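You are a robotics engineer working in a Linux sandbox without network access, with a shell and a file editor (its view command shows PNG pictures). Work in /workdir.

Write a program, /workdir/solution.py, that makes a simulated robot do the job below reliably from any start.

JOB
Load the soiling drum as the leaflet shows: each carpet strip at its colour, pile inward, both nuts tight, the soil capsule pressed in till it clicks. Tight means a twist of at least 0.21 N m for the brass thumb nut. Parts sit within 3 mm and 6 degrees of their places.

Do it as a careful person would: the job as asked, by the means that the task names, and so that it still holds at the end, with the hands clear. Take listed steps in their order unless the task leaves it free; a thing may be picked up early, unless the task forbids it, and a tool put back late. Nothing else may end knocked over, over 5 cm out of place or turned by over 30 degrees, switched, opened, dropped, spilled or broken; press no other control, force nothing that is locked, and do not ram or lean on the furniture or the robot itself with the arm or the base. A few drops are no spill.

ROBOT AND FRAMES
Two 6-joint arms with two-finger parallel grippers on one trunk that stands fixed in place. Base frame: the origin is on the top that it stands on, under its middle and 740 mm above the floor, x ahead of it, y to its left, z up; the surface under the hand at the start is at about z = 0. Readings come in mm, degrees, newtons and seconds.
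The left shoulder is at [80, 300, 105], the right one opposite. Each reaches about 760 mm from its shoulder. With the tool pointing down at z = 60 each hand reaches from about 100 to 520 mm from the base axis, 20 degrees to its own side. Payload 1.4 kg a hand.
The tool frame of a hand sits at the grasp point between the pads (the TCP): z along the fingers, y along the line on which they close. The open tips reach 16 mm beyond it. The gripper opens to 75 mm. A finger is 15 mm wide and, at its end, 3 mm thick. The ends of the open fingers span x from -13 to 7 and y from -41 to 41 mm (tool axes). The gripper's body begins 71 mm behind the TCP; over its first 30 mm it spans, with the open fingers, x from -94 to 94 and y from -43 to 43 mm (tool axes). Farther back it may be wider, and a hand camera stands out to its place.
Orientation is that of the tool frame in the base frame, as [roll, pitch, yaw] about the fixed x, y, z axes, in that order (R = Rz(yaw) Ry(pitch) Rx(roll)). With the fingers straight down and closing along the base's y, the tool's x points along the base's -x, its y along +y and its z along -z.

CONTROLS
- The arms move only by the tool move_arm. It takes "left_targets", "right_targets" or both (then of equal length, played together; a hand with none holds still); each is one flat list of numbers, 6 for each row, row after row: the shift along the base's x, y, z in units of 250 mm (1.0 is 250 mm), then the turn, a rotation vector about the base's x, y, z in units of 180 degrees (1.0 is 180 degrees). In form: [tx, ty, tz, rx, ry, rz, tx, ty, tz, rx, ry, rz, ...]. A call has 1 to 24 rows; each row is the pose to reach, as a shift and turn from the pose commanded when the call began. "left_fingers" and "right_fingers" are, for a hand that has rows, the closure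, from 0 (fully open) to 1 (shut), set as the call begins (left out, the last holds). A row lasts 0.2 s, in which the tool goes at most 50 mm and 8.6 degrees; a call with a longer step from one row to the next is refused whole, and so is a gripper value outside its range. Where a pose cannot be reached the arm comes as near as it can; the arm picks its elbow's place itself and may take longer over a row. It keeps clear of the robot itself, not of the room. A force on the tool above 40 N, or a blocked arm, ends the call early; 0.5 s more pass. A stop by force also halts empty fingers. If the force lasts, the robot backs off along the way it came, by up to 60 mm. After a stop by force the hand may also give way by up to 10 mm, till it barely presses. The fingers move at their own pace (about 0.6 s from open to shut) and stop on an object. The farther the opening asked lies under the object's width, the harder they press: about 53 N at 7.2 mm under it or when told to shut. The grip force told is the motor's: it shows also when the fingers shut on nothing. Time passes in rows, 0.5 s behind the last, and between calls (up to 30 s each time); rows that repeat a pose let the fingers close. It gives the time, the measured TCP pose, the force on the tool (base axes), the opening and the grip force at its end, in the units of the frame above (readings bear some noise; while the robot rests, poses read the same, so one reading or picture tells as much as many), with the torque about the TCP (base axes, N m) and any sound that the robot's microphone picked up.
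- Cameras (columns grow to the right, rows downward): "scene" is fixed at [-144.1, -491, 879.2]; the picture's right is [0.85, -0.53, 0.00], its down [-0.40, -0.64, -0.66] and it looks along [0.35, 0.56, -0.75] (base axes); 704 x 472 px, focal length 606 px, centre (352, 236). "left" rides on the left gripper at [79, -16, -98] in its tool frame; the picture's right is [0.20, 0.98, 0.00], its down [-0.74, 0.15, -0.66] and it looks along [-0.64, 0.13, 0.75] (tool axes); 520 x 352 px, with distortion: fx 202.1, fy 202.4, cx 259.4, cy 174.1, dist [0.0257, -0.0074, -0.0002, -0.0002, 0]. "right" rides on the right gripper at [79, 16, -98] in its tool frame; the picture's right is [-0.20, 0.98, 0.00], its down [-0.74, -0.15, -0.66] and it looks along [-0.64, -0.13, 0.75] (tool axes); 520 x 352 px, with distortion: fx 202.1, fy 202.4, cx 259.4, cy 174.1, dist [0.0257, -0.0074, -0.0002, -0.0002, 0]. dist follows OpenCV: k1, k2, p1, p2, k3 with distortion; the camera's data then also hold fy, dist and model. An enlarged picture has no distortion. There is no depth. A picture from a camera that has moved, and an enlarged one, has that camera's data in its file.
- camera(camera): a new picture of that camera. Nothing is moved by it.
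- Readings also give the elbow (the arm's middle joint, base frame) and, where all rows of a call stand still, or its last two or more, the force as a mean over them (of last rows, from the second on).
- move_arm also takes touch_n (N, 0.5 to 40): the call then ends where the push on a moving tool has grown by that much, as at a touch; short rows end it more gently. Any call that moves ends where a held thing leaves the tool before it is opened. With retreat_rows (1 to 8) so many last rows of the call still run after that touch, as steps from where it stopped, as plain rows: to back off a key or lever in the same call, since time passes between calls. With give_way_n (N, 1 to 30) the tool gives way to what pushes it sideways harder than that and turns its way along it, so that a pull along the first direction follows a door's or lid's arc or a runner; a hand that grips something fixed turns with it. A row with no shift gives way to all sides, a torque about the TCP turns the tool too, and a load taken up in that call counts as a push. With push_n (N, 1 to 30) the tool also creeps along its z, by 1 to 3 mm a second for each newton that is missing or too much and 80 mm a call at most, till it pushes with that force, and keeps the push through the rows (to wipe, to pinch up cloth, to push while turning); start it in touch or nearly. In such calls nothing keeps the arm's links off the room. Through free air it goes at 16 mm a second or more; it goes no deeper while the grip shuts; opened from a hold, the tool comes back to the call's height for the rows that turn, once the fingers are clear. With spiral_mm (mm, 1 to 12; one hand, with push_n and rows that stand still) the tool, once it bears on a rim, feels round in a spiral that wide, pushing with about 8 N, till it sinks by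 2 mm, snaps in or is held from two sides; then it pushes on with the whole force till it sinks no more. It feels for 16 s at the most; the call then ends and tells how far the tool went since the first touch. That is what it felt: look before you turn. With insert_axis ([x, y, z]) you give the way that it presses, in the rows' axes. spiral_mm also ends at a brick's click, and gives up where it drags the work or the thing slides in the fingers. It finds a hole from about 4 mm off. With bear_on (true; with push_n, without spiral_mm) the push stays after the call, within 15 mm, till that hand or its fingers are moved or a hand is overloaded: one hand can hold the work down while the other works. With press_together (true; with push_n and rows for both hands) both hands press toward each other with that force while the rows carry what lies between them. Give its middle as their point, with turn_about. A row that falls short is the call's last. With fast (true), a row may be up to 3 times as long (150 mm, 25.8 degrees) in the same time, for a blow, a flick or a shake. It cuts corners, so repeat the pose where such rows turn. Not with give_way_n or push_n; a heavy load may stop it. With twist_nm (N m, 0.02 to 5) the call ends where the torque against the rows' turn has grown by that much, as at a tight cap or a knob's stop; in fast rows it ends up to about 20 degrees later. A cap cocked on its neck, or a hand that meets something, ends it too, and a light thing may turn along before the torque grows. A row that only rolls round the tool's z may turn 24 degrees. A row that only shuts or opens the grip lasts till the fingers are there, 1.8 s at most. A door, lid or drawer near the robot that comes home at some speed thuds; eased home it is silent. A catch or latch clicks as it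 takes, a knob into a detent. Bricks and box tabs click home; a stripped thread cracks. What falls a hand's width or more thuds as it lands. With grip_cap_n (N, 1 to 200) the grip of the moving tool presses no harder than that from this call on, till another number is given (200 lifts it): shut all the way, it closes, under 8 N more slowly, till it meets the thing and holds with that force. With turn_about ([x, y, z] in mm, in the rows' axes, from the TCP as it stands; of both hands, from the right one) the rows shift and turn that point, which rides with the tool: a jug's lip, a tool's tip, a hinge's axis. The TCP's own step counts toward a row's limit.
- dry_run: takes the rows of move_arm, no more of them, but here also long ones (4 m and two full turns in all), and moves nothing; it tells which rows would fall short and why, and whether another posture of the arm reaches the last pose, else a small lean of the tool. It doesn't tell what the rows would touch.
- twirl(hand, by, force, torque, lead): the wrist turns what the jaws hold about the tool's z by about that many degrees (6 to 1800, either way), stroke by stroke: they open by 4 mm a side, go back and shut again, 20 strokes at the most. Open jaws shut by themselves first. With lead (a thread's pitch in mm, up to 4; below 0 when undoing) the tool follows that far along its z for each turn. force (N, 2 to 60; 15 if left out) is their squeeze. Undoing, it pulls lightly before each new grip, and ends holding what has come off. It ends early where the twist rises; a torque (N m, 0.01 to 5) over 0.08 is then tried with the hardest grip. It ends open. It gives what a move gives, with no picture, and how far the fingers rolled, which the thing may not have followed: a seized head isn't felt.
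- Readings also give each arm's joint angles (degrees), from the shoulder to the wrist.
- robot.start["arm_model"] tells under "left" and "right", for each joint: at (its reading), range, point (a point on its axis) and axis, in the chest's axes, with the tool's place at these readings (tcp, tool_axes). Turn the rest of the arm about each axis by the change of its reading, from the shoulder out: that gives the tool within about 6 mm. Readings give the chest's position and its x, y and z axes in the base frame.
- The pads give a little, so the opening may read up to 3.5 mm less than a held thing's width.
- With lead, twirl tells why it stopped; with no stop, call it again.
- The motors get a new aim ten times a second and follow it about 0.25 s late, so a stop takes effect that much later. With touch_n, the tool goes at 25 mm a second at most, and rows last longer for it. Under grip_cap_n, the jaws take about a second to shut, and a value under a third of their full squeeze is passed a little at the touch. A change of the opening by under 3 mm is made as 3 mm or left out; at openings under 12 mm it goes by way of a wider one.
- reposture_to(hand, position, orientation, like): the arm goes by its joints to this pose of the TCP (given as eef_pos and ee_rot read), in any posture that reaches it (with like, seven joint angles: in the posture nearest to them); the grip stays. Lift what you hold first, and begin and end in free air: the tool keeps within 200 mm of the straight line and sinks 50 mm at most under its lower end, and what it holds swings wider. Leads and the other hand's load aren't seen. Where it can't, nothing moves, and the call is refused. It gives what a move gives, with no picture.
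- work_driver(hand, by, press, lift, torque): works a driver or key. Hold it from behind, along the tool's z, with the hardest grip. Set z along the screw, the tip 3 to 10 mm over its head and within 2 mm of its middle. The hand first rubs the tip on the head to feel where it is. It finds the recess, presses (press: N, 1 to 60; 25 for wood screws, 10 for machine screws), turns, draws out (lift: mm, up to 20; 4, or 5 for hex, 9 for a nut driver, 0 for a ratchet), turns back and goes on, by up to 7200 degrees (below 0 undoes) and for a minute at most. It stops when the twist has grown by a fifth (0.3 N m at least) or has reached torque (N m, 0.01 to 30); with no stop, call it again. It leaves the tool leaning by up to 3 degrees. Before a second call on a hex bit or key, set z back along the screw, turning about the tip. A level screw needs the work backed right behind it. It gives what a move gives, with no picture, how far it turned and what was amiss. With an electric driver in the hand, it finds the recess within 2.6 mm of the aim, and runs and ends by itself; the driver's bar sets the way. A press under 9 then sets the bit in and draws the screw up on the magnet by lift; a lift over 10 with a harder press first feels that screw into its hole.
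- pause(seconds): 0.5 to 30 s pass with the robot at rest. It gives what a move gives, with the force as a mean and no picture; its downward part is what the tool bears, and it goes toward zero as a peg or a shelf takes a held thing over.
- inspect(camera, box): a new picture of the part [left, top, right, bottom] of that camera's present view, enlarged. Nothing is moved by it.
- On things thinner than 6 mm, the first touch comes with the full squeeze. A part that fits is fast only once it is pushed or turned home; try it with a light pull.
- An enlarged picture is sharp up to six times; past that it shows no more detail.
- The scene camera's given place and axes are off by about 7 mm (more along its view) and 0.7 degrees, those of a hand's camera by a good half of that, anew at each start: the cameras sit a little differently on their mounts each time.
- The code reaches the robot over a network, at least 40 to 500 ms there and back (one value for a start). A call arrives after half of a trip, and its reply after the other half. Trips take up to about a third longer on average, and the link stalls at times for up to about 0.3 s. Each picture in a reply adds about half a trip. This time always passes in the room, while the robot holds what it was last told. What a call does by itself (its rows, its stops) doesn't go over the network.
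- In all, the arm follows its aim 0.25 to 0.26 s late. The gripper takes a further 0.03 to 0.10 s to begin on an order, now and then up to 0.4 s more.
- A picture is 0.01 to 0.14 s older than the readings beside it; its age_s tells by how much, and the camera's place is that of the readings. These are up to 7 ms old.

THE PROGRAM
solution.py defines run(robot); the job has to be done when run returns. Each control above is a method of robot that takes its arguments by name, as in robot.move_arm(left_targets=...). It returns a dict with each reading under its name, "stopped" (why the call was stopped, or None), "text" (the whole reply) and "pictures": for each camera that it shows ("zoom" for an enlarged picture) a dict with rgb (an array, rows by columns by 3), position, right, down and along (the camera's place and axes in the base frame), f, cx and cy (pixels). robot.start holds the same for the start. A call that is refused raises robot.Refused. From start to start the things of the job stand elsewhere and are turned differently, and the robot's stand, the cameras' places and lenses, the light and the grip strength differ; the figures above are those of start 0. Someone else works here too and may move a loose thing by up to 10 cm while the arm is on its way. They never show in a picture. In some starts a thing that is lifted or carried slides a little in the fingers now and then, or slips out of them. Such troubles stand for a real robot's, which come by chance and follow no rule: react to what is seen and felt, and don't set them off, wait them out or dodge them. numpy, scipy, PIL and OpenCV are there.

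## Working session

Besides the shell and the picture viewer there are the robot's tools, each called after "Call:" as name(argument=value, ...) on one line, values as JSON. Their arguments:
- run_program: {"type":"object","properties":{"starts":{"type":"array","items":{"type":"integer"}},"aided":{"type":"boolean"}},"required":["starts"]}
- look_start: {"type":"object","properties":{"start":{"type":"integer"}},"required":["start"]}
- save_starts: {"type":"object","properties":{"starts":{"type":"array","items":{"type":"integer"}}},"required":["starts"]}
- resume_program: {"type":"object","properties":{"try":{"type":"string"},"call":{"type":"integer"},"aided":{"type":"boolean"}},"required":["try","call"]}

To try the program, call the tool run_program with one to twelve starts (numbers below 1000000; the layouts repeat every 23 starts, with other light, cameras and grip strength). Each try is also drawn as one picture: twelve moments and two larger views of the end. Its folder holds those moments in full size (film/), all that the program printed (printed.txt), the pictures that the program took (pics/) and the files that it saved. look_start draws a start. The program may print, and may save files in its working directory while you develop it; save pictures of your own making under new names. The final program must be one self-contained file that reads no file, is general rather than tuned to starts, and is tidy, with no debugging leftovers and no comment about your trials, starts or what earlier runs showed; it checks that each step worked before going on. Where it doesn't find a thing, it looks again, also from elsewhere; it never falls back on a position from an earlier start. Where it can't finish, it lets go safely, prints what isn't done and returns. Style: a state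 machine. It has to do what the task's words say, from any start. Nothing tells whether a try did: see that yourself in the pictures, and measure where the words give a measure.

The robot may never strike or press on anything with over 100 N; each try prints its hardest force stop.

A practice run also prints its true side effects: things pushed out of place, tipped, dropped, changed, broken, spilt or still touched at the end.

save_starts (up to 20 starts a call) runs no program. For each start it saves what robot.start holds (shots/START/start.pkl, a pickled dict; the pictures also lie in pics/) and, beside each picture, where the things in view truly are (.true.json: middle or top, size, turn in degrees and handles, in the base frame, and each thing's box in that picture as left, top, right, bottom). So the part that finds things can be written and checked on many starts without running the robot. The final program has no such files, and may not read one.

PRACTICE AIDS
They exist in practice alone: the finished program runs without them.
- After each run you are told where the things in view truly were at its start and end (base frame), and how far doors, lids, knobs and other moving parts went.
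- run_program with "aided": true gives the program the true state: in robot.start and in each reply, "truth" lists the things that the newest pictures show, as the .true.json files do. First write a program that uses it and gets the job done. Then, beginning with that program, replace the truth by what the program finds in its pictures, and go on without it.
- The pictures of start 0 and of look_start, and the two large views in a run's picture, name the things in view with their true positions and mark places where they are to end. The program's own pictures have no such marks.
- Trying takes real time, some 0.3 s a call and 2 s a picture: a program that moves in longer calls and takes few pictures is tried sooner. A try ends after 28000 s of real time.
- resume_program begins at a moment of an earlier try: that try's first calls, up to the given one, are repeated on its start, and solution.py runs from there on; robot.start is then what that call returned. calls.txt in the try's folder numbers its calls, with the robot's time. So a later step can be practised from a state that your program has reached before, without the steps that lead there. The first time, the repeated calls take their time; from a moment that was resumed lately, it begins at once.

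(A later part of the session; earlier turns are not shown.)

```bash
cd /workdir && cat src/52_strip.py src/60_job.py
```

```text
# ---------------------------------------------------------------- the parts

def pinch(point, yaw, lean, depth=12.0):
    """The tool pose that pinches this point, heading yaw, the fingers leaning forward."""
    return pose(point) @ rz(yaw) @ ry(-lean) @ FINGERS_DOWN @ at(z=-depth)


class Part:
    """Something to be found, picked up, put in its place and checked."""

    name = ""
    widths = (0, 0)
    stands_alone = False
    cramped = False
    carry_z = SAFE_Z + 15

    def __init__(self, bench, arm):
        self.bench, self.arm = bench, arm
        self.lying = None
        self.held = None
        self.picked_at = None

    @property
    def carried(self):
        return self.arm.tool @ self.held

    def in_hand(self):
        return self.held is not None and self.widths[0] < self.arm.width < self.widths[1]

    def slid(self, reach, turn):
        """Poses that the part may have after sliding between the pads."""
        pads = self.arm.tool @ at(z=10)
        return around(pads, 1.5, reach, 1.5, reach, pitches=span(turn, 2)) @ inv(pads) @ self.carried

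    def take(self, grasp, force=200.0):
        """Come down on the part with this grasp, given in its own frame, and shut the fingers."""
        arm, target = self.arm, self.lying @ grasp
        arm.settle(at(z=16) @ target, 1.5, 2)
        if arm.lower(target) > 5:
            raise Trouble("the fingers met something")
        arm.settle(target, 1.2, 2)
        arm.grip(0, force)
        dbg('take', self.name, arm.width, gap(target, arm.tool))
        self.held = inv(grasp)
        if not self.in_hand():
            raise Trouble("the grip missed")
        self.picked_at = arm.tool

    def insert(self, mouth, depth, hover=4.0):
        """Bring the part's foot from over the height mouth to depth below it. True if it went in."""
        arm = self.arm
        arm.glide(self.over(mouth + hover + 4))
        for radius in (0.0, 3.0, 4.5):
            arm.settle(self.over(mouth + hover), 0.6, 3)
            dbg('aim', gap(self.over(mouth + hover), arm.tool))
            if radius:
                arm.stir(radius, hover + 2.5)
                dbg('stirred', gap(self.over(mouth), arm.tool), arm.force)
            if arm.lower(self.over(mouth - depth), 3, 6) < depth / 2:
                return True
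            dbg('held up', gap(self.over(mouth), arm.tool), arm.force)
        arm.lift(depth + 5)
        return False

    def mend(self):
        """Set the part right if it sits nearly in its place. True if that was tried."""
        return False

    def secure(self):
        """Make the part fast in its place."""

    def let_go(self, spread=8.0):
        self.held = None
        if self.arm.width < self.widths[1]:
            self.arm.grip(self.arm.width + spread)

    def put_back(self):
        """Set the part down where it was taken."""
        arm = self.arm
        arm.rise(self.carry_z)
        arm.travel(arm.raised(self.picked_at, self.carry_z))
        arm.glide(arm.eased(at(z=45) @ self.picked_at))
        arm.lower(self.picked_at)
        self.let_go()
        self.picked_at = None
        arm.lift(40)


class Strip(Part):
    widths = (7.5, 12.5)
    carry_z = 222.0
    LEAN = 15.0

    def __init__(self, bench, colour, index):
        super().__init__(bench, bench.left)
        self.name = "%s strip %d" % (colour, index + 1)
        self.colour, self.index = colour, index
        azimuth = self.arm.azimuth(bench.drum[:3, 3])
        slots = [bench.drum @ rz(a + 60 * (colour == "red")) @ at(SLOT_R, 0, FLOOR_Z + STRIP_LENGTH) @ rz(180)
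                 for a in (0, 120, 240)]
        self.slot = sorted(slots, key=lambda T: -T[:3, 1] @ heading(azimuth))[index]
        way = np.sign(self.slot[:3, 1] @ heading(azimuth))
        self.grasp = pinch((4, 0, -8), 90 * way, self.LEAN)

    def find(self):
        bench, arm = self.bench, self.arm
        bench.take_over(arm)
        if bench.rack is None:
            bench.find_rack()
        places = sorted((bench.rack @ T for T in RACK[self.colour]), key=lambda T: -norm(T[:3, 3] - arm.foot))
        guess = places[self.index]
        azimuth = arm.azimuth(guess[:3, 3])
        for turn in (0, 25, -25):
            yaw = azimuth + wrap(bearing(guess[:3, 0]) - azimuth, 180) + turn
            arm.travel(arm.eased(pinch(guess[:3, 3] + UP * 62, yaw, 10)))
            if turn == 0:
                arm.grip(32)
            view = arm.look(apply(guess, grid((-20, 20), (-45, 45), (-40, 10))))
            start = search(view, strip_face_shape, around(guess, 1.5, 9, 12, 0, span(4, 4)), 1.5)
            fit = Fit([(view, strip_face_shape)], guess, (5, 5, 0.5, 1, 1.5, 3), (2, 1, 0.6), start)
            dbg('strip', P6(inv(guess) @ fit.T), fit.share, pile_colour(view, fit.T))
            if fit.share > 0.6 and pile_colour(view, fit.T) == self.colour:
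                self.lying = upright(fit.T)
                return
        raise Trouble("it is not in the rack")

    def pick(self):
        arm = self.arm
        arm.travel(arm.eased(at(z=40) @ self.lying @ self.grasp))
        self.take(self.grasp)
        arm.lift(40)

    def over(self, z):
        """The tool pose that has the strip's foot at the height z over its slot."""
        strip = self.slot @ at(z=z - FLOOR_Z)
        return self.arm.eased(strip @ inv(self.held), apply(strip, -UP * STRIP_LENGTH), 1.5)

    def measure(self):
        """See how the strip sits in the fingers."""
        arm, guess = self.arm, self.arm.tool @ inv(self.grasp)
        view = arm.look(apply(self.carried, grid((-10, 20), (-33, 33), (-94, 5)))).tints()
        poses = around(self.carried, 1.5, 0, 6, 9, rolls=span(12, 1), pitches=span(2, 1))
        start = search(view, strip_edge_shape, poses, 1.0)
        fit = Fit([(view, strip_edge_shape)], guess, (0.5, 2, 3, 4, 1.5, 0.5), (2, 1, 0.5), start, 4)
        dbg('held', P6(inv(guess) @ fit.T), apply(inv(guess) @ fit.T, (0, 0, -86)), round(fit.share, 2), arm.width)
        if fit.share > 0.45:
            self.held = inv(arm.tool) @ fit.T

    def place(self):
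        arm = self.arm
        arm.rise(185)
        arm.travel(arm.raised(arm.tool, self.carry_z), self.over(STUD_TOP + 10))
        for _ in range(3):
            arm.glide(self.over(GUIDE_Z + 16))
            self.bench.sight_drum(arm, True)
            self.measure()
            if self.insert(GUIDE_Z, 8):
                break
        else:
            raise Trouble("it does not enter its slot")
        tip_over_foot = apply(inv(self.held), UP * FINGERTIP)[2] + STRIP_LENGTH
        for z in (45, max(FLOOR_Z + 1.5, COLLAR_Z + 0.5 - tip_over_foot)):
            lag = arm.lower(self.over(z))
            dbg('down', z, lag, arm.force)
            if lag > 12:
                raise Trouble("it sticks in its slot")
        self.let_go()
        arm.lift(45)

    def check(self):
        arm = self.arm
        if norm(gap(arm.tool, self.slot)[:2]) > 40:
            arm.rise()
            arm.travel(arm.eased(at(z=50) @ self.slot @ self.grasp))
            arm.grip(32)
        self.bench.sight_drum(arm)
        view = arm.look(apply(self.slot, grid((-15, 20), (-35, 35), (-10, 10))))
        fit = Fit([(view.tints(), strip_top_shape)], self.slot, (0.7, 0.7, 4, 0.3, 0.3, 0.5), (3, 1.5, 0.8), contrast=4)
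        off = inv(self.slot) @ fit.T
        dbg('check', P6(off), fit.share, pile_colour(view, fit.T))
        arm.rise()
        return fit.share > 0.5 and norm(off[:3, 3]) < 4
# ---------------------------------------------------------------- the state machine

class Job:
    """Each state is a method that does its step and names the next state."""

    TRIES = 7

    def __init__(self, robot):
        self.bench = Bench(robot)
        self.parts = None
        self.failures = 0
        self.state = "wake"

    @property
    def part(self):
        return self.parts[0]

    def note(self, trouble):
        print("%s, %s: %s" % (self.part.name if self.parts else "bench", self.state, trouble))
        self.failures += 1

    def step(self):
        snap(self, self.state)
        dbg('==', self.state, self.part.name if self.parts else '')
        try:
            self.state = getattr(self, self.state)()
        except Trouble as trouble:
            self.note(trouble)
            self.state = "end" if self.state == "stop" else "recover" if self.failures < self.TRIES else "stop"

    def wake(self):
        bench = self.bench
        for arm in (bench.left, bench.right):
            bench.park(arm)
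        for arm in (bench.left, bench.right):
            bench.find_fingers(arm)
        return "survey"

    def survey(self):
        bench = self.bench
        bench.find_drum()
        bench.find_studs(bench.calibrate(bench.left))
        bench.take_over(bench.right)
        bench.calibrate(bench.right)
        self.parts = [Strip(bench, colour, i) for colour in ("cream", "red") for i in range(3)]
        self.parts += [Tumbler(bench, bench.left, bench.right), Ring(bench, bench.left), Lid(bench, bench.right), Nut(bench)]
        self.parts += [Nut(bench, self.parts[-1]), Capsule(bench)]
        return "find"

    def find(self):
        self.part.find()
        return "draw_out" if self.part.cramped else "pick"

    def draw_out(self):
        self.part.draw_out()
        self.failures += 1
        return "find"

    def pick(self):
        self.part.pick()
        return "place"

    def place(self):
        self.part.place()
        return "check"

    def check(self):
        if self.part.check():
            return "secure"
        self.note("it is not in its place")
        return "mend" if self.failures < self.TRIES else "stop"

    def mend(self):
        return "check" if self.part.mend() else "find"

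    def secure(self):
        self.part.secure()
        self.parts.pop(0)
        self.failures = 0
        return "find" if self.parts else "stop"

    def recover(self):
        """Get clear, and go on from where the part now is."""
        if self.parts is None:
            return "wake"
        part = self.part
        self.bench.call("pause", seconds=0.5)
        if not part.in_hand():
            part.let_go()
        part.arm.lift(30)
        if part.in_hand() and part.stands_alone and (part.cramped or self.failures % 2 == 0):
            part.put_back()
            return "find"
        return "place" if part.in_hand() else "find" if part.picked_at is None else "check"

    def stop(self):
        if self.parts is None:
            print("Not done: the whole job")
        elif self.parts:
            print("Not done:", ", ".join(part.name for part in self.parts))
            if self.part.in_hand():
                self.part.put_back()
            self.part.let_go()
        for arm in (self.bench.left, self.bench.right):
            self.bench.park(arm)
        return "end"


def run(robot):
    job = Job(robot)
    while job.state != "end":
        job.step()
```

```bash
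cd /workdir && cat src/40_arm.py src/50_bench.py
```

```text
# ---------------------------------------------------------------- arms

JOINTS = [0, 1, 3, 4, 5, 6]
FULL_OPENING = 75.0
FINGERTIP = 16.0
SAFE_Z = 160.0


def rodrigues(axis, angles):
    """Rotations about one axis, one for each angle."""
    K = np.cross(np.eye(3), axis)
    a = np.radians(angles)[:, None, None]
    return np.eye(3) + np.sin(a) * K + (1 - np.cos(a)) * (K @ K)


class Chain:
    """An arm's kinematics as the robot tells them."""

    def __init__(self, model, chest):
        self.home = np.array(model["at"])[JOINTS]
        self.limits = np.array(model["range"])[JOINTS]
        self.points = np.array(model["point"])[JOINTS] + chest
        self.axes = unit(np.array(model["axis"])[JOINTS])
        self.tool = pose(np.array(model["tcp"]) + chest, turn_of(np.array(model["tool_axes"]).T))

    def forward(self, q):
        """Tool poses and Jacobians for rows of joint angles."""
        T = np.tile(np.eye(4), (len(q), 1, 1))
        axes, points = [], []
        for i, (axis, point) in enumerate(zip(self.axes, self.points)):
            axes.append(T[:, :3, :3] @ axis)
            points.append(T[:, :3, :3] @ point + T[:, :3, 3])
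            link = np.tile(np.eye(4), (len(q), 1, 1))
            link[:, :3, :3] = rodrigues(axis, q[:, i] - self.home[i])
            link[:, :3, 3] = point - link[:, :3, :3] @ point
            T = T @ link
        T = T @ self.tool
        axes, points = np.stack(axes, 2), np.stack(points, 2)
        return T, np.concatenate([np.radians(np.cross(axes, T[:, :3, 3:] - points, axis=1)), axes], 1)

    def solve(self, target, q, forward=None):
        """Joint angles for a pose, searched from q, or None."""
        for _ in range(30):
            T, J = (a[0] for a in (forward or self.forward)(q[None]))
            error = gap(T, target)
            if np.abs(error).max() < 0.01:
                return q
            step = np.linalg.solve(J.T @ J + 1e-3 * np.eye(6), J.T @ error)
            q = q + step * min(1, 25 / np.abs(step).max())
        return None


class Arm:
    """One arm. Its poses are true ones: the readings corrected by what its camera has seen."""

    # Spread of the error terms: joint offsets, stand, tool offset, camera turn, sag and play.
    SPREAD = np.r_[[2.0] * 6, [15.0] * 3, [1.2] * 3, [1.2] * 3, [0.5] * 3, [0.3] * 4, [0.15] * 6]

    def __init__(self, rig, side):
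        self.rig, self.side = rig, side
        start = rig.reply
        self.chain = Chain(start["arm_model"][side], np.array(start["chest position"]))
        self.root = self.chain.points[0] * (1, 1, 0)
        self.terms = np.zeros(len(self.SPREAD))
        self.sightings = []
        self.fix = np.eye(4)
        self.play = np.zeros(6)
        self.q = self.chain.home
        self.update()
        self.optics = start["pictures"][side]
        self.mount = inv(self.reading) @ View(self.optics).T

    # ---- readings and the error model

    def update(self):
        reply = self.rig.reply
        turn = Rotation.from_euler("xyz", reply[self.side + "_ee_rot"], degrees=True)
        self.reading = pose(reply[self.side + "_eef_pos"], turn.as_rotvec(degrees=True))
        q = np.array(reply[self.side + "_joint angles"])[JOINTS]
        refined = self.chain.solve(self.reading, q)
        q = q if refined is None else refined
        self.play = np.clip(self.play + (q - self.q) / 0.15, -1, 1)
        self.q = q
        self.width = reply[self.side + "_width"]
        self.force = np.array(reply[self.side + "_wrist_force"])

    def model(self, q, play=0.0, terms=None):
        """True tool poses, and Jacobians, for rows of joint readings."""
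        terms = self.terms if terms is None else terms
        J = self.chain.forward(q)[1]
        sag = J[:, 2] * np.r_[0, terms[18:22], 0]
        T = self.chain.forward(q + terms[:6] + sag + terms[22:] * play)[0]
        stand = pose(self.root + terms[6:9], terms[9:12]) @ pose(-self.root)
        return stand @ T @ pose(terms[12:15]), J

    def lens(self, terms=None):
        """The camera's pose in the tool frame."""
        turn = (self.terms if terms is None else terms)[15:18]
        return pose((6, 0, 5), turn) @ pose((-6, 0, -5)) @ self.mount

    @property
    def foot(self):
        return self.root + self.terms[6:9] * (1, 1, 0)

    @property
    def tool(self):
        return self.fix @ self.model(self.q[None], self.play)[0][0]

    @property
    def camera(self):
        return self.tool @ self.lens()

    def sighted(self, camera, learn):
        """Take the camera's true pose, as found from the drum, for this posture."""
        if learn and all(np.abs(self.q - q).max() > 3 for q, _, _ in self.sightings):
            self.sightings.append((self.q, self.play, camera))
            self.calibrate()
        self.fix = camera @ inv(self.model(self.q[None], self.play)[0][0] @ self.lens())

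    def calibrate(self):
        q, play, cameras = (np.array(a) for a in zip(*self.sightings))
        focus = inv(self.mount) @ at(z=50)

        def misfit(terms):
            off = inv(cameras @ focus) @ self.model(q, play, terms)[0] @ self.lens(terms) @ focus
            turn = Rotation.from_matrix(off[:, :3, :3]).as_rotvec(degrees=True)
            error = np.c_[off[:, :3, 3] / 0.4, turn / 0.2]
            return np.r_[(error / (1 + (error / 4) ** 2) ** 0.25).ravel(), terms / self.SPREAD]

        self.terms = least_squares(misfit, self.terms, x_scale=self.SPREAD, max_nfev=8).x

    # ---- planning

    def joints_for(self, target, margin=2.5, near=None):
        """The joint readings at which the tool truly has this pose, or None."""
        if near is None:
            near = self.chain.home.copy()
            azimuth = bearing(target[:3, 3] - self.foot)
            near[0] += azimuth * self.chain.axes[0, 2]
            near[5] += wrap(bearing(-target[:3, 0]) - azimuth) * np.sign(self.chain.axes[5, 2])
        q = self.chain.solve(inv(self.fix) @ target, near, self.model)
        low, high = self.chain.limits.T
        return q if q is not None and (q > low + margin).all() and (q < high - margin).all() else None

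    def reaches(self, *targets, margin=2.5):
        return all(self.joints_for(T, margin) is not None for T in targets)

    def azimuth(self, point):
        return bearing(np.asarray(point) - self.foot)

    def leaned(self, point, yaw, lean):
        """The pose at point with the fingers down, turned by yaw, leaning away from the shoulder."""
        return pose(point, -lean * heading(self.azimuth(point) + 90)) @ rz(yaw) @ FINGERS_DOWN

    def station(self, inward, radius, z, lean):
        """A pose at this radius from the foot, swung toward the other arm by inward."""
        yaw = -inward * np.sign(self.foot[1])
        return self.leaned(self.foot + radius * heading(yaw) + UP * z, yaw, lean)

    def eased(self, T, pivot=None, margin=3.0):
        """T with as little extra lean, about the pivot, as the wrist needs."""
        pivot = T[:3, 3] if pivot is None else pivot
        for lean in [*range(8), *range(8, 61, 3)]:
            leaning = pose(pivot, -lean * heading(self.azimuth(pivot) + 90)) @ pose(-pivot) @ T
            if self.reaches(leaning, margin=margin):
                return leaning
        raise Trouble("a place is out of the %s arm's reach" % self.side)

    def raised(self, T, z):
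        return self.eased(at(z=z - T[2, 3]) @ T)

    def comes_down_to(self, T):
        """Whether the tool can come straight down to this pose, keeping its lean for the last part."""
        if not self.reaches(T, at(z=18) @ T, margin=3):
            return False
        try:
            return all(tilt_of(self.raised(T, z)) < 60 for z in (T[2, 3] + 55, SAFE_Z + 10))
        except Trouble:
            return False

    def keeps_clear(self, T):
        """Whether the robot lets this arm come near its own body as far as this pose needs, and a little more."""
        goals = [self.joints_for(P, 0.0) for P in (self.raised(T, SAFE_Z), at(z=20) @ T, T)]
        if any(q is None for q in goals):
            return False
        path = list(self.chain.forward(np.vstack([np.linspace(self.q, goals[0], 5), goals[1:]]))[0])
        path += [at(x, y, -5) @ path[-1] for x, y in grid((-4, 4), (-4, 4))]
        text = self.rig.ask("dry_run", **self.targets([gap(self.reading, P) for P in path[1:]]))["text"]
        short = re.search(r"short: row ([\d, ]+)", text)
        return short is None or max(map(int, re.findall(r"\d+", short[1]))) < 5

    # ---- moving

    def targets(self, rows):
        return {self.side + "_targets": (np.asarray(rows, float) / ([250.0] * 3 + [180.0] * 3)).ravel().tolist()}

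    def send(self, rows, **options):
        """Play rows of shifts and turns, counted from the present command."""
        return self.rig.call("move_arm", **self.targets(rows), **options)

    def push(self, step):
        """Move the command on by this step, wherever the hand is held up. True if nothing stopped the arm."""
        shares = np.linspace(0, 1, int(norm(step) / 20) + 3)[1:]
        return not self.send([np.r_[step * share, 0, 0, 0] for share in [*shares, 1]])["stopped"]

    def follow(self, joints, **options):
        """Pass through these joint readings. True if nothing stopped the arm."""
        path = self.chain.forward(np.array(joints))[0]
        origin = self.chain.forward(self.q[None])[0][0]
        for first in range(0, len(path), 23):
            part = path[first:first + 23]
            if self.send([gap(origin, T) for T in [*part, part[-1]]], **options)["stopped"]:
                return False
            origin = part[-1]
        return True

    def travel(self, *targets, stride=38.0):
        """Swing by the joints through these poses."""
        joints, q = [], self.q
        for target in targets:
            goal = self.joints_for(target, 0.0)
            if goal is None:
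                raise Trouble("a pose is out of the %s arm's reach" % self.side)
            fine = np.linspace(q, goal, 41)
            path = self.chain.forward(fine)[0]
            steps = np.array([gap(a, b) for a, b in zip(path, path[1:])])
            pace = np.maximum(norm(steps[:, :3], axis=1) / stride, norm(steps[:, 3:], axis=1) / 7.5).max()
            joints += list(np.linspace(q, goal, int(pace * 40) + 2)[1:])
            q = goal
        far = norm(gap(self.tool, targets[-1])[:3]) > 100
        if not self.follow(joints) or norm(gap(self.tool, targets[-1])[:3]) > 30:
            raise Trouble("the %s arm was stopped on its way" % self.side)
        if far:
            self.fix = np.eye(4)

    def glide(self, target, stride=15.0, **options):
        """Go to a pose in a straight line. True if nothing stopped the arm."""
        now = self.fix @ self.model(self.q[None])[0][0]
        step = gap(self.tool, target)
        count = int(max(norm(step[:3]) / stride, norm(step[3:]) / 5)) + 1
        joints = [self.q]
        for i in range(1, count + 1):
            joints.append(self.joints_for(nudged(now, step * i / count), -1.0, joints[-1]))
            if joints[-1] is None:
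                raise Trouble("a line is out of the %s arm's reach" % self.side)
        return self.follow(joints[1:], **options)

    def settle(self, target, within=1.0, tries=4):
        """Glide to a pose and take out what friction leaves, by the readings."""
        for i in range(tries):
            error = gap(self.tool, target)
            if norm(error[:3]) < within and norm(error[3:]) < 0.6 * within:
                break
            if not self.glide(nudged(self.tool, error * (0.75 if i else 1.0))):
                raise Trouble("the %s hand met something" % self.side)

    def lower(self, target, stride=5.0, touch=8.0):
        """Go down to a pose, ready to meet something. Returns how far the hand stays above it."""
        for attempt in range(4):
            before = self.tool[2, 3]
            # The joints' friction can pass for a touch, but then the hand gets further at the next attempt.
            if self.glide(target, stride, touch_n=touch) or (attempt and before - self.tool[2, 3] < 2):
                break
            if self.tool[2, 3] - target[2, 3] < 2:
                break
        return self.tool[2, 3] - target[2, 3]

    def lift(self, height):
        """Go straight up, leaning only as far as the wrist needs."""
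        try:
            self.glide(self.eased(at(z=height) @ self.tool, margin=0.5), 20)
        except Trouble:
            self.push(UP * height)

    def rise(self, z=SAFE_Z):
        """Go straight up to at least this height."""
        for _ in range(3):
            if self.tool[2, 3] < z - 7:
                self.lift(z - self.tool[2, 3])

    def stir(self, radius, press):
        """Bear down by press and circle ever wider, so that what is held finds its hole."""
        rows = [np.r_[radius * (0.35 + 0.65 * k / 21) * heading(48 * k) - UP * press, 0, 0, 0] for k in range(22)]
        self.send(rows + [(0, 0, -press, 0, 0, 0)] * 2)

    def shift(self, step, **options):
        return self.glide(nudged(self.tool, np.r_[step, 0, 0, 0]), **options)

    def roll(self, angle, stride=22.0, **options):
        """Turn about the tool's z, clockwise seen from behind. Returns how far the hand turned."""
        count, before = int(abs(angle) / stride) + 1, self.reading
        steps = [*range(1, count + 1), count]
        self.send([np.r_[0, 0, 0, before[:3, 2] * angle * i / count] for i in steps], **options)
        return wrap(bearing((inv(before) @ self.reading)[:3, 0]) - angle / 2) + angle / 2

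    def grip(self, opening, force=200.0):
        closure = float(np.clip(1 - opening / FULL_OPENING, 0, 1))
        self.send(np.zeros((5, 6)), grip_cap_n=force, **{self.side + "_fingers": closure})
        return self.width

    # ---- looking

    def look(self, points=None, most=4.0):
        """A picture of the hand's camera, enlarged round these points if there are any."""
        plain = View(self.optics, self.camera)
        if points is not None:
            pixels = np.clip(plain.project(points), 0, plain.size)
            low, high = pixels.min(0), pixels.max(0)
            zoom = min(most, (plain.size / (high - low + 1)).min())
            if zoom > 1.2:
                half = plain.size / zoom / 2
                middle = np.clip((low + high) / 2, half, plain.size - half)
                box = np.round(np.r_[middle - half, middle + half]).astype(int).tolist()
                return View(self.rig.ask("inspect", camera=self.side, box=box)["pictures"]["zoom"], plain.T)
        return View(self.rig.ask("camera", camera=self.side)["pictures"][self.side], plain.T)

    def find_fingers(self):
        """Measure where the camera sits from the outline of the fingertips. True if they were seen."""
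        sights = []
        for opening in (20, FULL_OPENING):
            shape = finger_shape(self.grip(opening))
            view = self.look(apply(self.tool, grid((6,), (-60, 60), (-25, 20))))
            view.T = self.mount
            sights.append((view, shape))
        start = search(*sights[0], around(np.eye(4), 1.5, 9, 9, 9), 1.5)
        fit = Fit(sights, np.eye(4), (5, 5, 5, 0.5, 0.5, 0.5), (3, 2, 1, 0.5, 0.3), start)
        dbg('fingers', self.side, P6(fit.T), fit.share)
        if fit.share > 0.7:
            self.mount = inv(fit.T) @ self.mount
        return fit.share > 0.7


class Rig:
    """The robot: its calls and its arms."""

    def __init__(self, robot):
        self.robot = robot
        self.reply = robot.start
        self.left, self.right = Arm(self, "left"), Arm(self, "right")

    def ask(self, name, **arguments):
        try:
            return getattr(self.robot, name)(**arguments)
        except self.robot.Refused as refusal:
            raise Trouble("%s was refused: %s" % (name, refusal))

    def call(self, name, **arguments):
        self.reply = self.ask(name, **arguments)
        self.left.update()
        self.right.update()
        return self.reply
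# ---------------------------------------------------------------- the bench

# Viewpoints: swing toward the other arm, radius, height, lean.
SCANS = [(45, 180, 190, 16), (5, 180, 190, 16), (80, 180, 190, 16), (-35, 180, 190, 16),
         (60, 140, 150, 5), (10, 140, 150, 5), (-35, 260, 200, 22), (20, 280, 200, 22), (60, 280, 200, 22)]
PARKED = (-20, 180, 200, 20)

# Postures over the drum that calibrate an arm: roll, distance short of the middle, height, lean.
POSTURES = {"left": [(0, 20, 190, 12), (-70, 0, 180, 10), (30, -50, 165, 8), (80, 0, 175, 8), (0, 80, 160, 10)],
            "right": [(0, 110, 180, 20), (-50, 40, 160, 22), (50, 40, 160, 22), (0, 30, 160, 24)]}


# Corners of a finger in the tool frame: x, its thickness there, z.
GRIPPER = [(6, 4, 16), (-8, 4, 16), (6, 13, -24), (-36, 13, -26), (-62, 16, -39), (6, 20, -60), (-94, 20, -65)]


class Bench(Rig):
    """The robot with what it knows of the drum."""

    def __init__(self, robot):
        super().__init__(robot)
        self.drum = None
        self.rack = None
        self.landmarks = {"drum": (np.eye(4), drum_shape)}

    def shape(self, eye):
        """The drum's outline with that of the parts that sit on it."""
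        return np.vstack([placed(T, shape(apply(inv(T), eye))) for T, shape in self.landmarks.values()])

    def park(self, arm):
        arm.rise()
        target = arm.eased(arm.station(*PARKED))
        if norm(gap(arm.tool, target)[:3]) > 40:
            arm.travel(target)

    def other(self, arm):
        return self.right if arm is self.left else self.left

    def take_over(self, arm):
        """Get the other arm out of this one's way."""
        self.park(self.other(arm))

    def clearance(self, arm, T, opening):
        """How far the gripper at T stays from the drum, the rack, the mast and the arms' feet."""
        points = [(x, way * (opening / 2 + thick), z) for way in (-1, 1) for x, thick, z in GRIPPER]
        points = apply(T, np.vstack([points, arm.mount[:3, 3] + grid((-14, 14), (-14, 14), (-14, 14))]))
        mast = np.mean([a.foot - a.root for a in (self.left, self.right)], 0)
        posts = [(self.drum[:3, 3], FLANGE_R + 2, 135), (mast, 55, 60), (mast, 30, 400),
                 (arm.foot, 60, 170), (self.other(arm).foot, 85, 400)]
        posts += [(apply(self.rack @ place, (0, 0, 0)), 45, 35) for places in RACK.values() for place in places]
        return min(np.maximum(norm(points[:, :2] - middle[:2], axis=1) - radius, points[:, 2] - top).min()
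                   for middle, radius, top in posts)

    def scan(self, arm, toward=None):
        """Pictures from one viewpoint after another, beginning with those that face this point."""
        stations = [arm.eased(arm.station(*station)) for station in SCANS]
        if toward is not None:
            stations.sort(key=lambda T: norm(apply(T, (0, 0, 250))[:2] - toward[:2]))
        arm.rise()
        for station in stations:
            arm.travel(station)
            yield arm.look()

    def find_fingers(self, arm):
        for inward in (60, 20, 85):
            arm.travel(arm.station(inward, 170, 150, 5))
            if arm.find_fingers():
                return self.park(arm)
        raise Trouble("the %s fingers are not seen clearly" % arm.side)

    def spot_drum(self, arm, view):
        """Correct the arm's pose roughly by the drum's marks. True if they are in this view."""
        T = find_drum(view)
        if T is None:
            return False
        dbg('found', arm.side, P6(T))
        if self.drum is None:
            self.drum = at(z=-T[2, 3]) @ upright(T)
        T = max((T @ rz(a) for a in (0, 120, 240)), key=lambda T: T[:3, 0] @ self.drum[:3, 0])
        arm.sighted(self.drum @ inv(T) @ view.T, False)
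        return True

    def find_drum(self):
        if not any(self.spot_drum(self.left, view) for view in self.scan(self.left)):
            raise Trouble("the drum is not found")

    def sight_drum(self, arm, learn=False):
        """Look at the drum and correct the arm's pose by it. Returns the view."""
        for wide in (False, True):
            view = arm.look(apply(self.drum, spokes(12) * (FLANGE_R + (40 if wide else 10)) + UP * FLANGE_Z))
            start = self.drum
            if wide:
                start = search(view, self.shape, around(self.drum, 4, 40, 40, 20, span(4, 4)), 4)
            fit = Fit([(view, self.shape)], self.drum, (20, 20, 20, 4, 4, 4), (6, 3, 1.5, 0.8, 0.5), start)
            off = norm(gap(self.drum @ at(z=FLANGE_Z), fit.T @ at(z=FLANGE_Z)))
            dbg('drum', arm.side, gap(self.drum, fit.T), fit.hits, round(fit.share, 2), round(fit.doubt((0, 0, 78)), 2))
            if fit.hits > 70 and fit.share > (0.33 if off < 3.5 else 0.5):
                view.T = self.drum @ inv(fit.T) @ view.T
                arm.sighted(view.T, learn)
                return view
        raise Trouble("the drum is not seen clearly")

    def overview(self, roll=0):
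        """Look down into the drum with the left hand. Returns the view."""
        arm, middle = self.left, self.drum[:3, 3]
        self.take_over(arm)
        arm.rise()
        yaw = arm.azimuth(middle) + roll
        arm.travel(arm.eased(arm.leaned(middle + 25 * heading(yaw) + UP * SAFE_Z, yaw, 0)))
        return self.sight_drum(arm)

    def watch(self):
        """Look at the drum with the left hand from aside, clear of the right hand's way. Returns the view."""
        arm, middle = self.left, self.drum[:3, 3]
        yaw = arm.azimuth(middle) - 25
        target = arm.eased(pinch(middle - 130 * heading(yaw) + UP * 240, yaw, 30, 0))
        if norm(gap(arm.tool, target)[:3]) > 15:
            arm.rise()
            arm.travel(target)
            arm.grip(FULL_OPENING)
        return self.sight_drum(arm)

    def calibrate(self, arm):
        middle = self.drum[:3, 3]
        azimuth = arm.azimuth(middle)
        views = []
        for roll, back, z, lean in POSTURES[arm.side]:
            arm.travel(arm.eased(arm.leaned(middle - back * heading(azimuth) + UP * z, azimuth + roll, lean)))
            if not views:
                self.spot_drum(arm, arm.look())
            views.append(self.sight_drum(arm, True))
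        dbg(arm.terms)
        return views

    def find_studs(self, views):
        """The marks repeat after a third of a turn; the studs tell which way the drum stands."""
        fits = [Fit([(view, studs_shape) for view in views], self.drum @ rz(a), [0.3] * 6, (1.5, 1))
                for a in (0, 120, 240)]
        dbg('studs', [fit.hits for fit in fits])
        self.drum = self.drum @ rz(120 * np.argmax([fit.hits for fit in fits]))

    def find_rack(self):
        for view in self.scan(self.left):
            rack = find_rack(view)
            if rack is not None:
                self.rack = upright(rack)
                return
        raise Trouble("the strips are not found")
```

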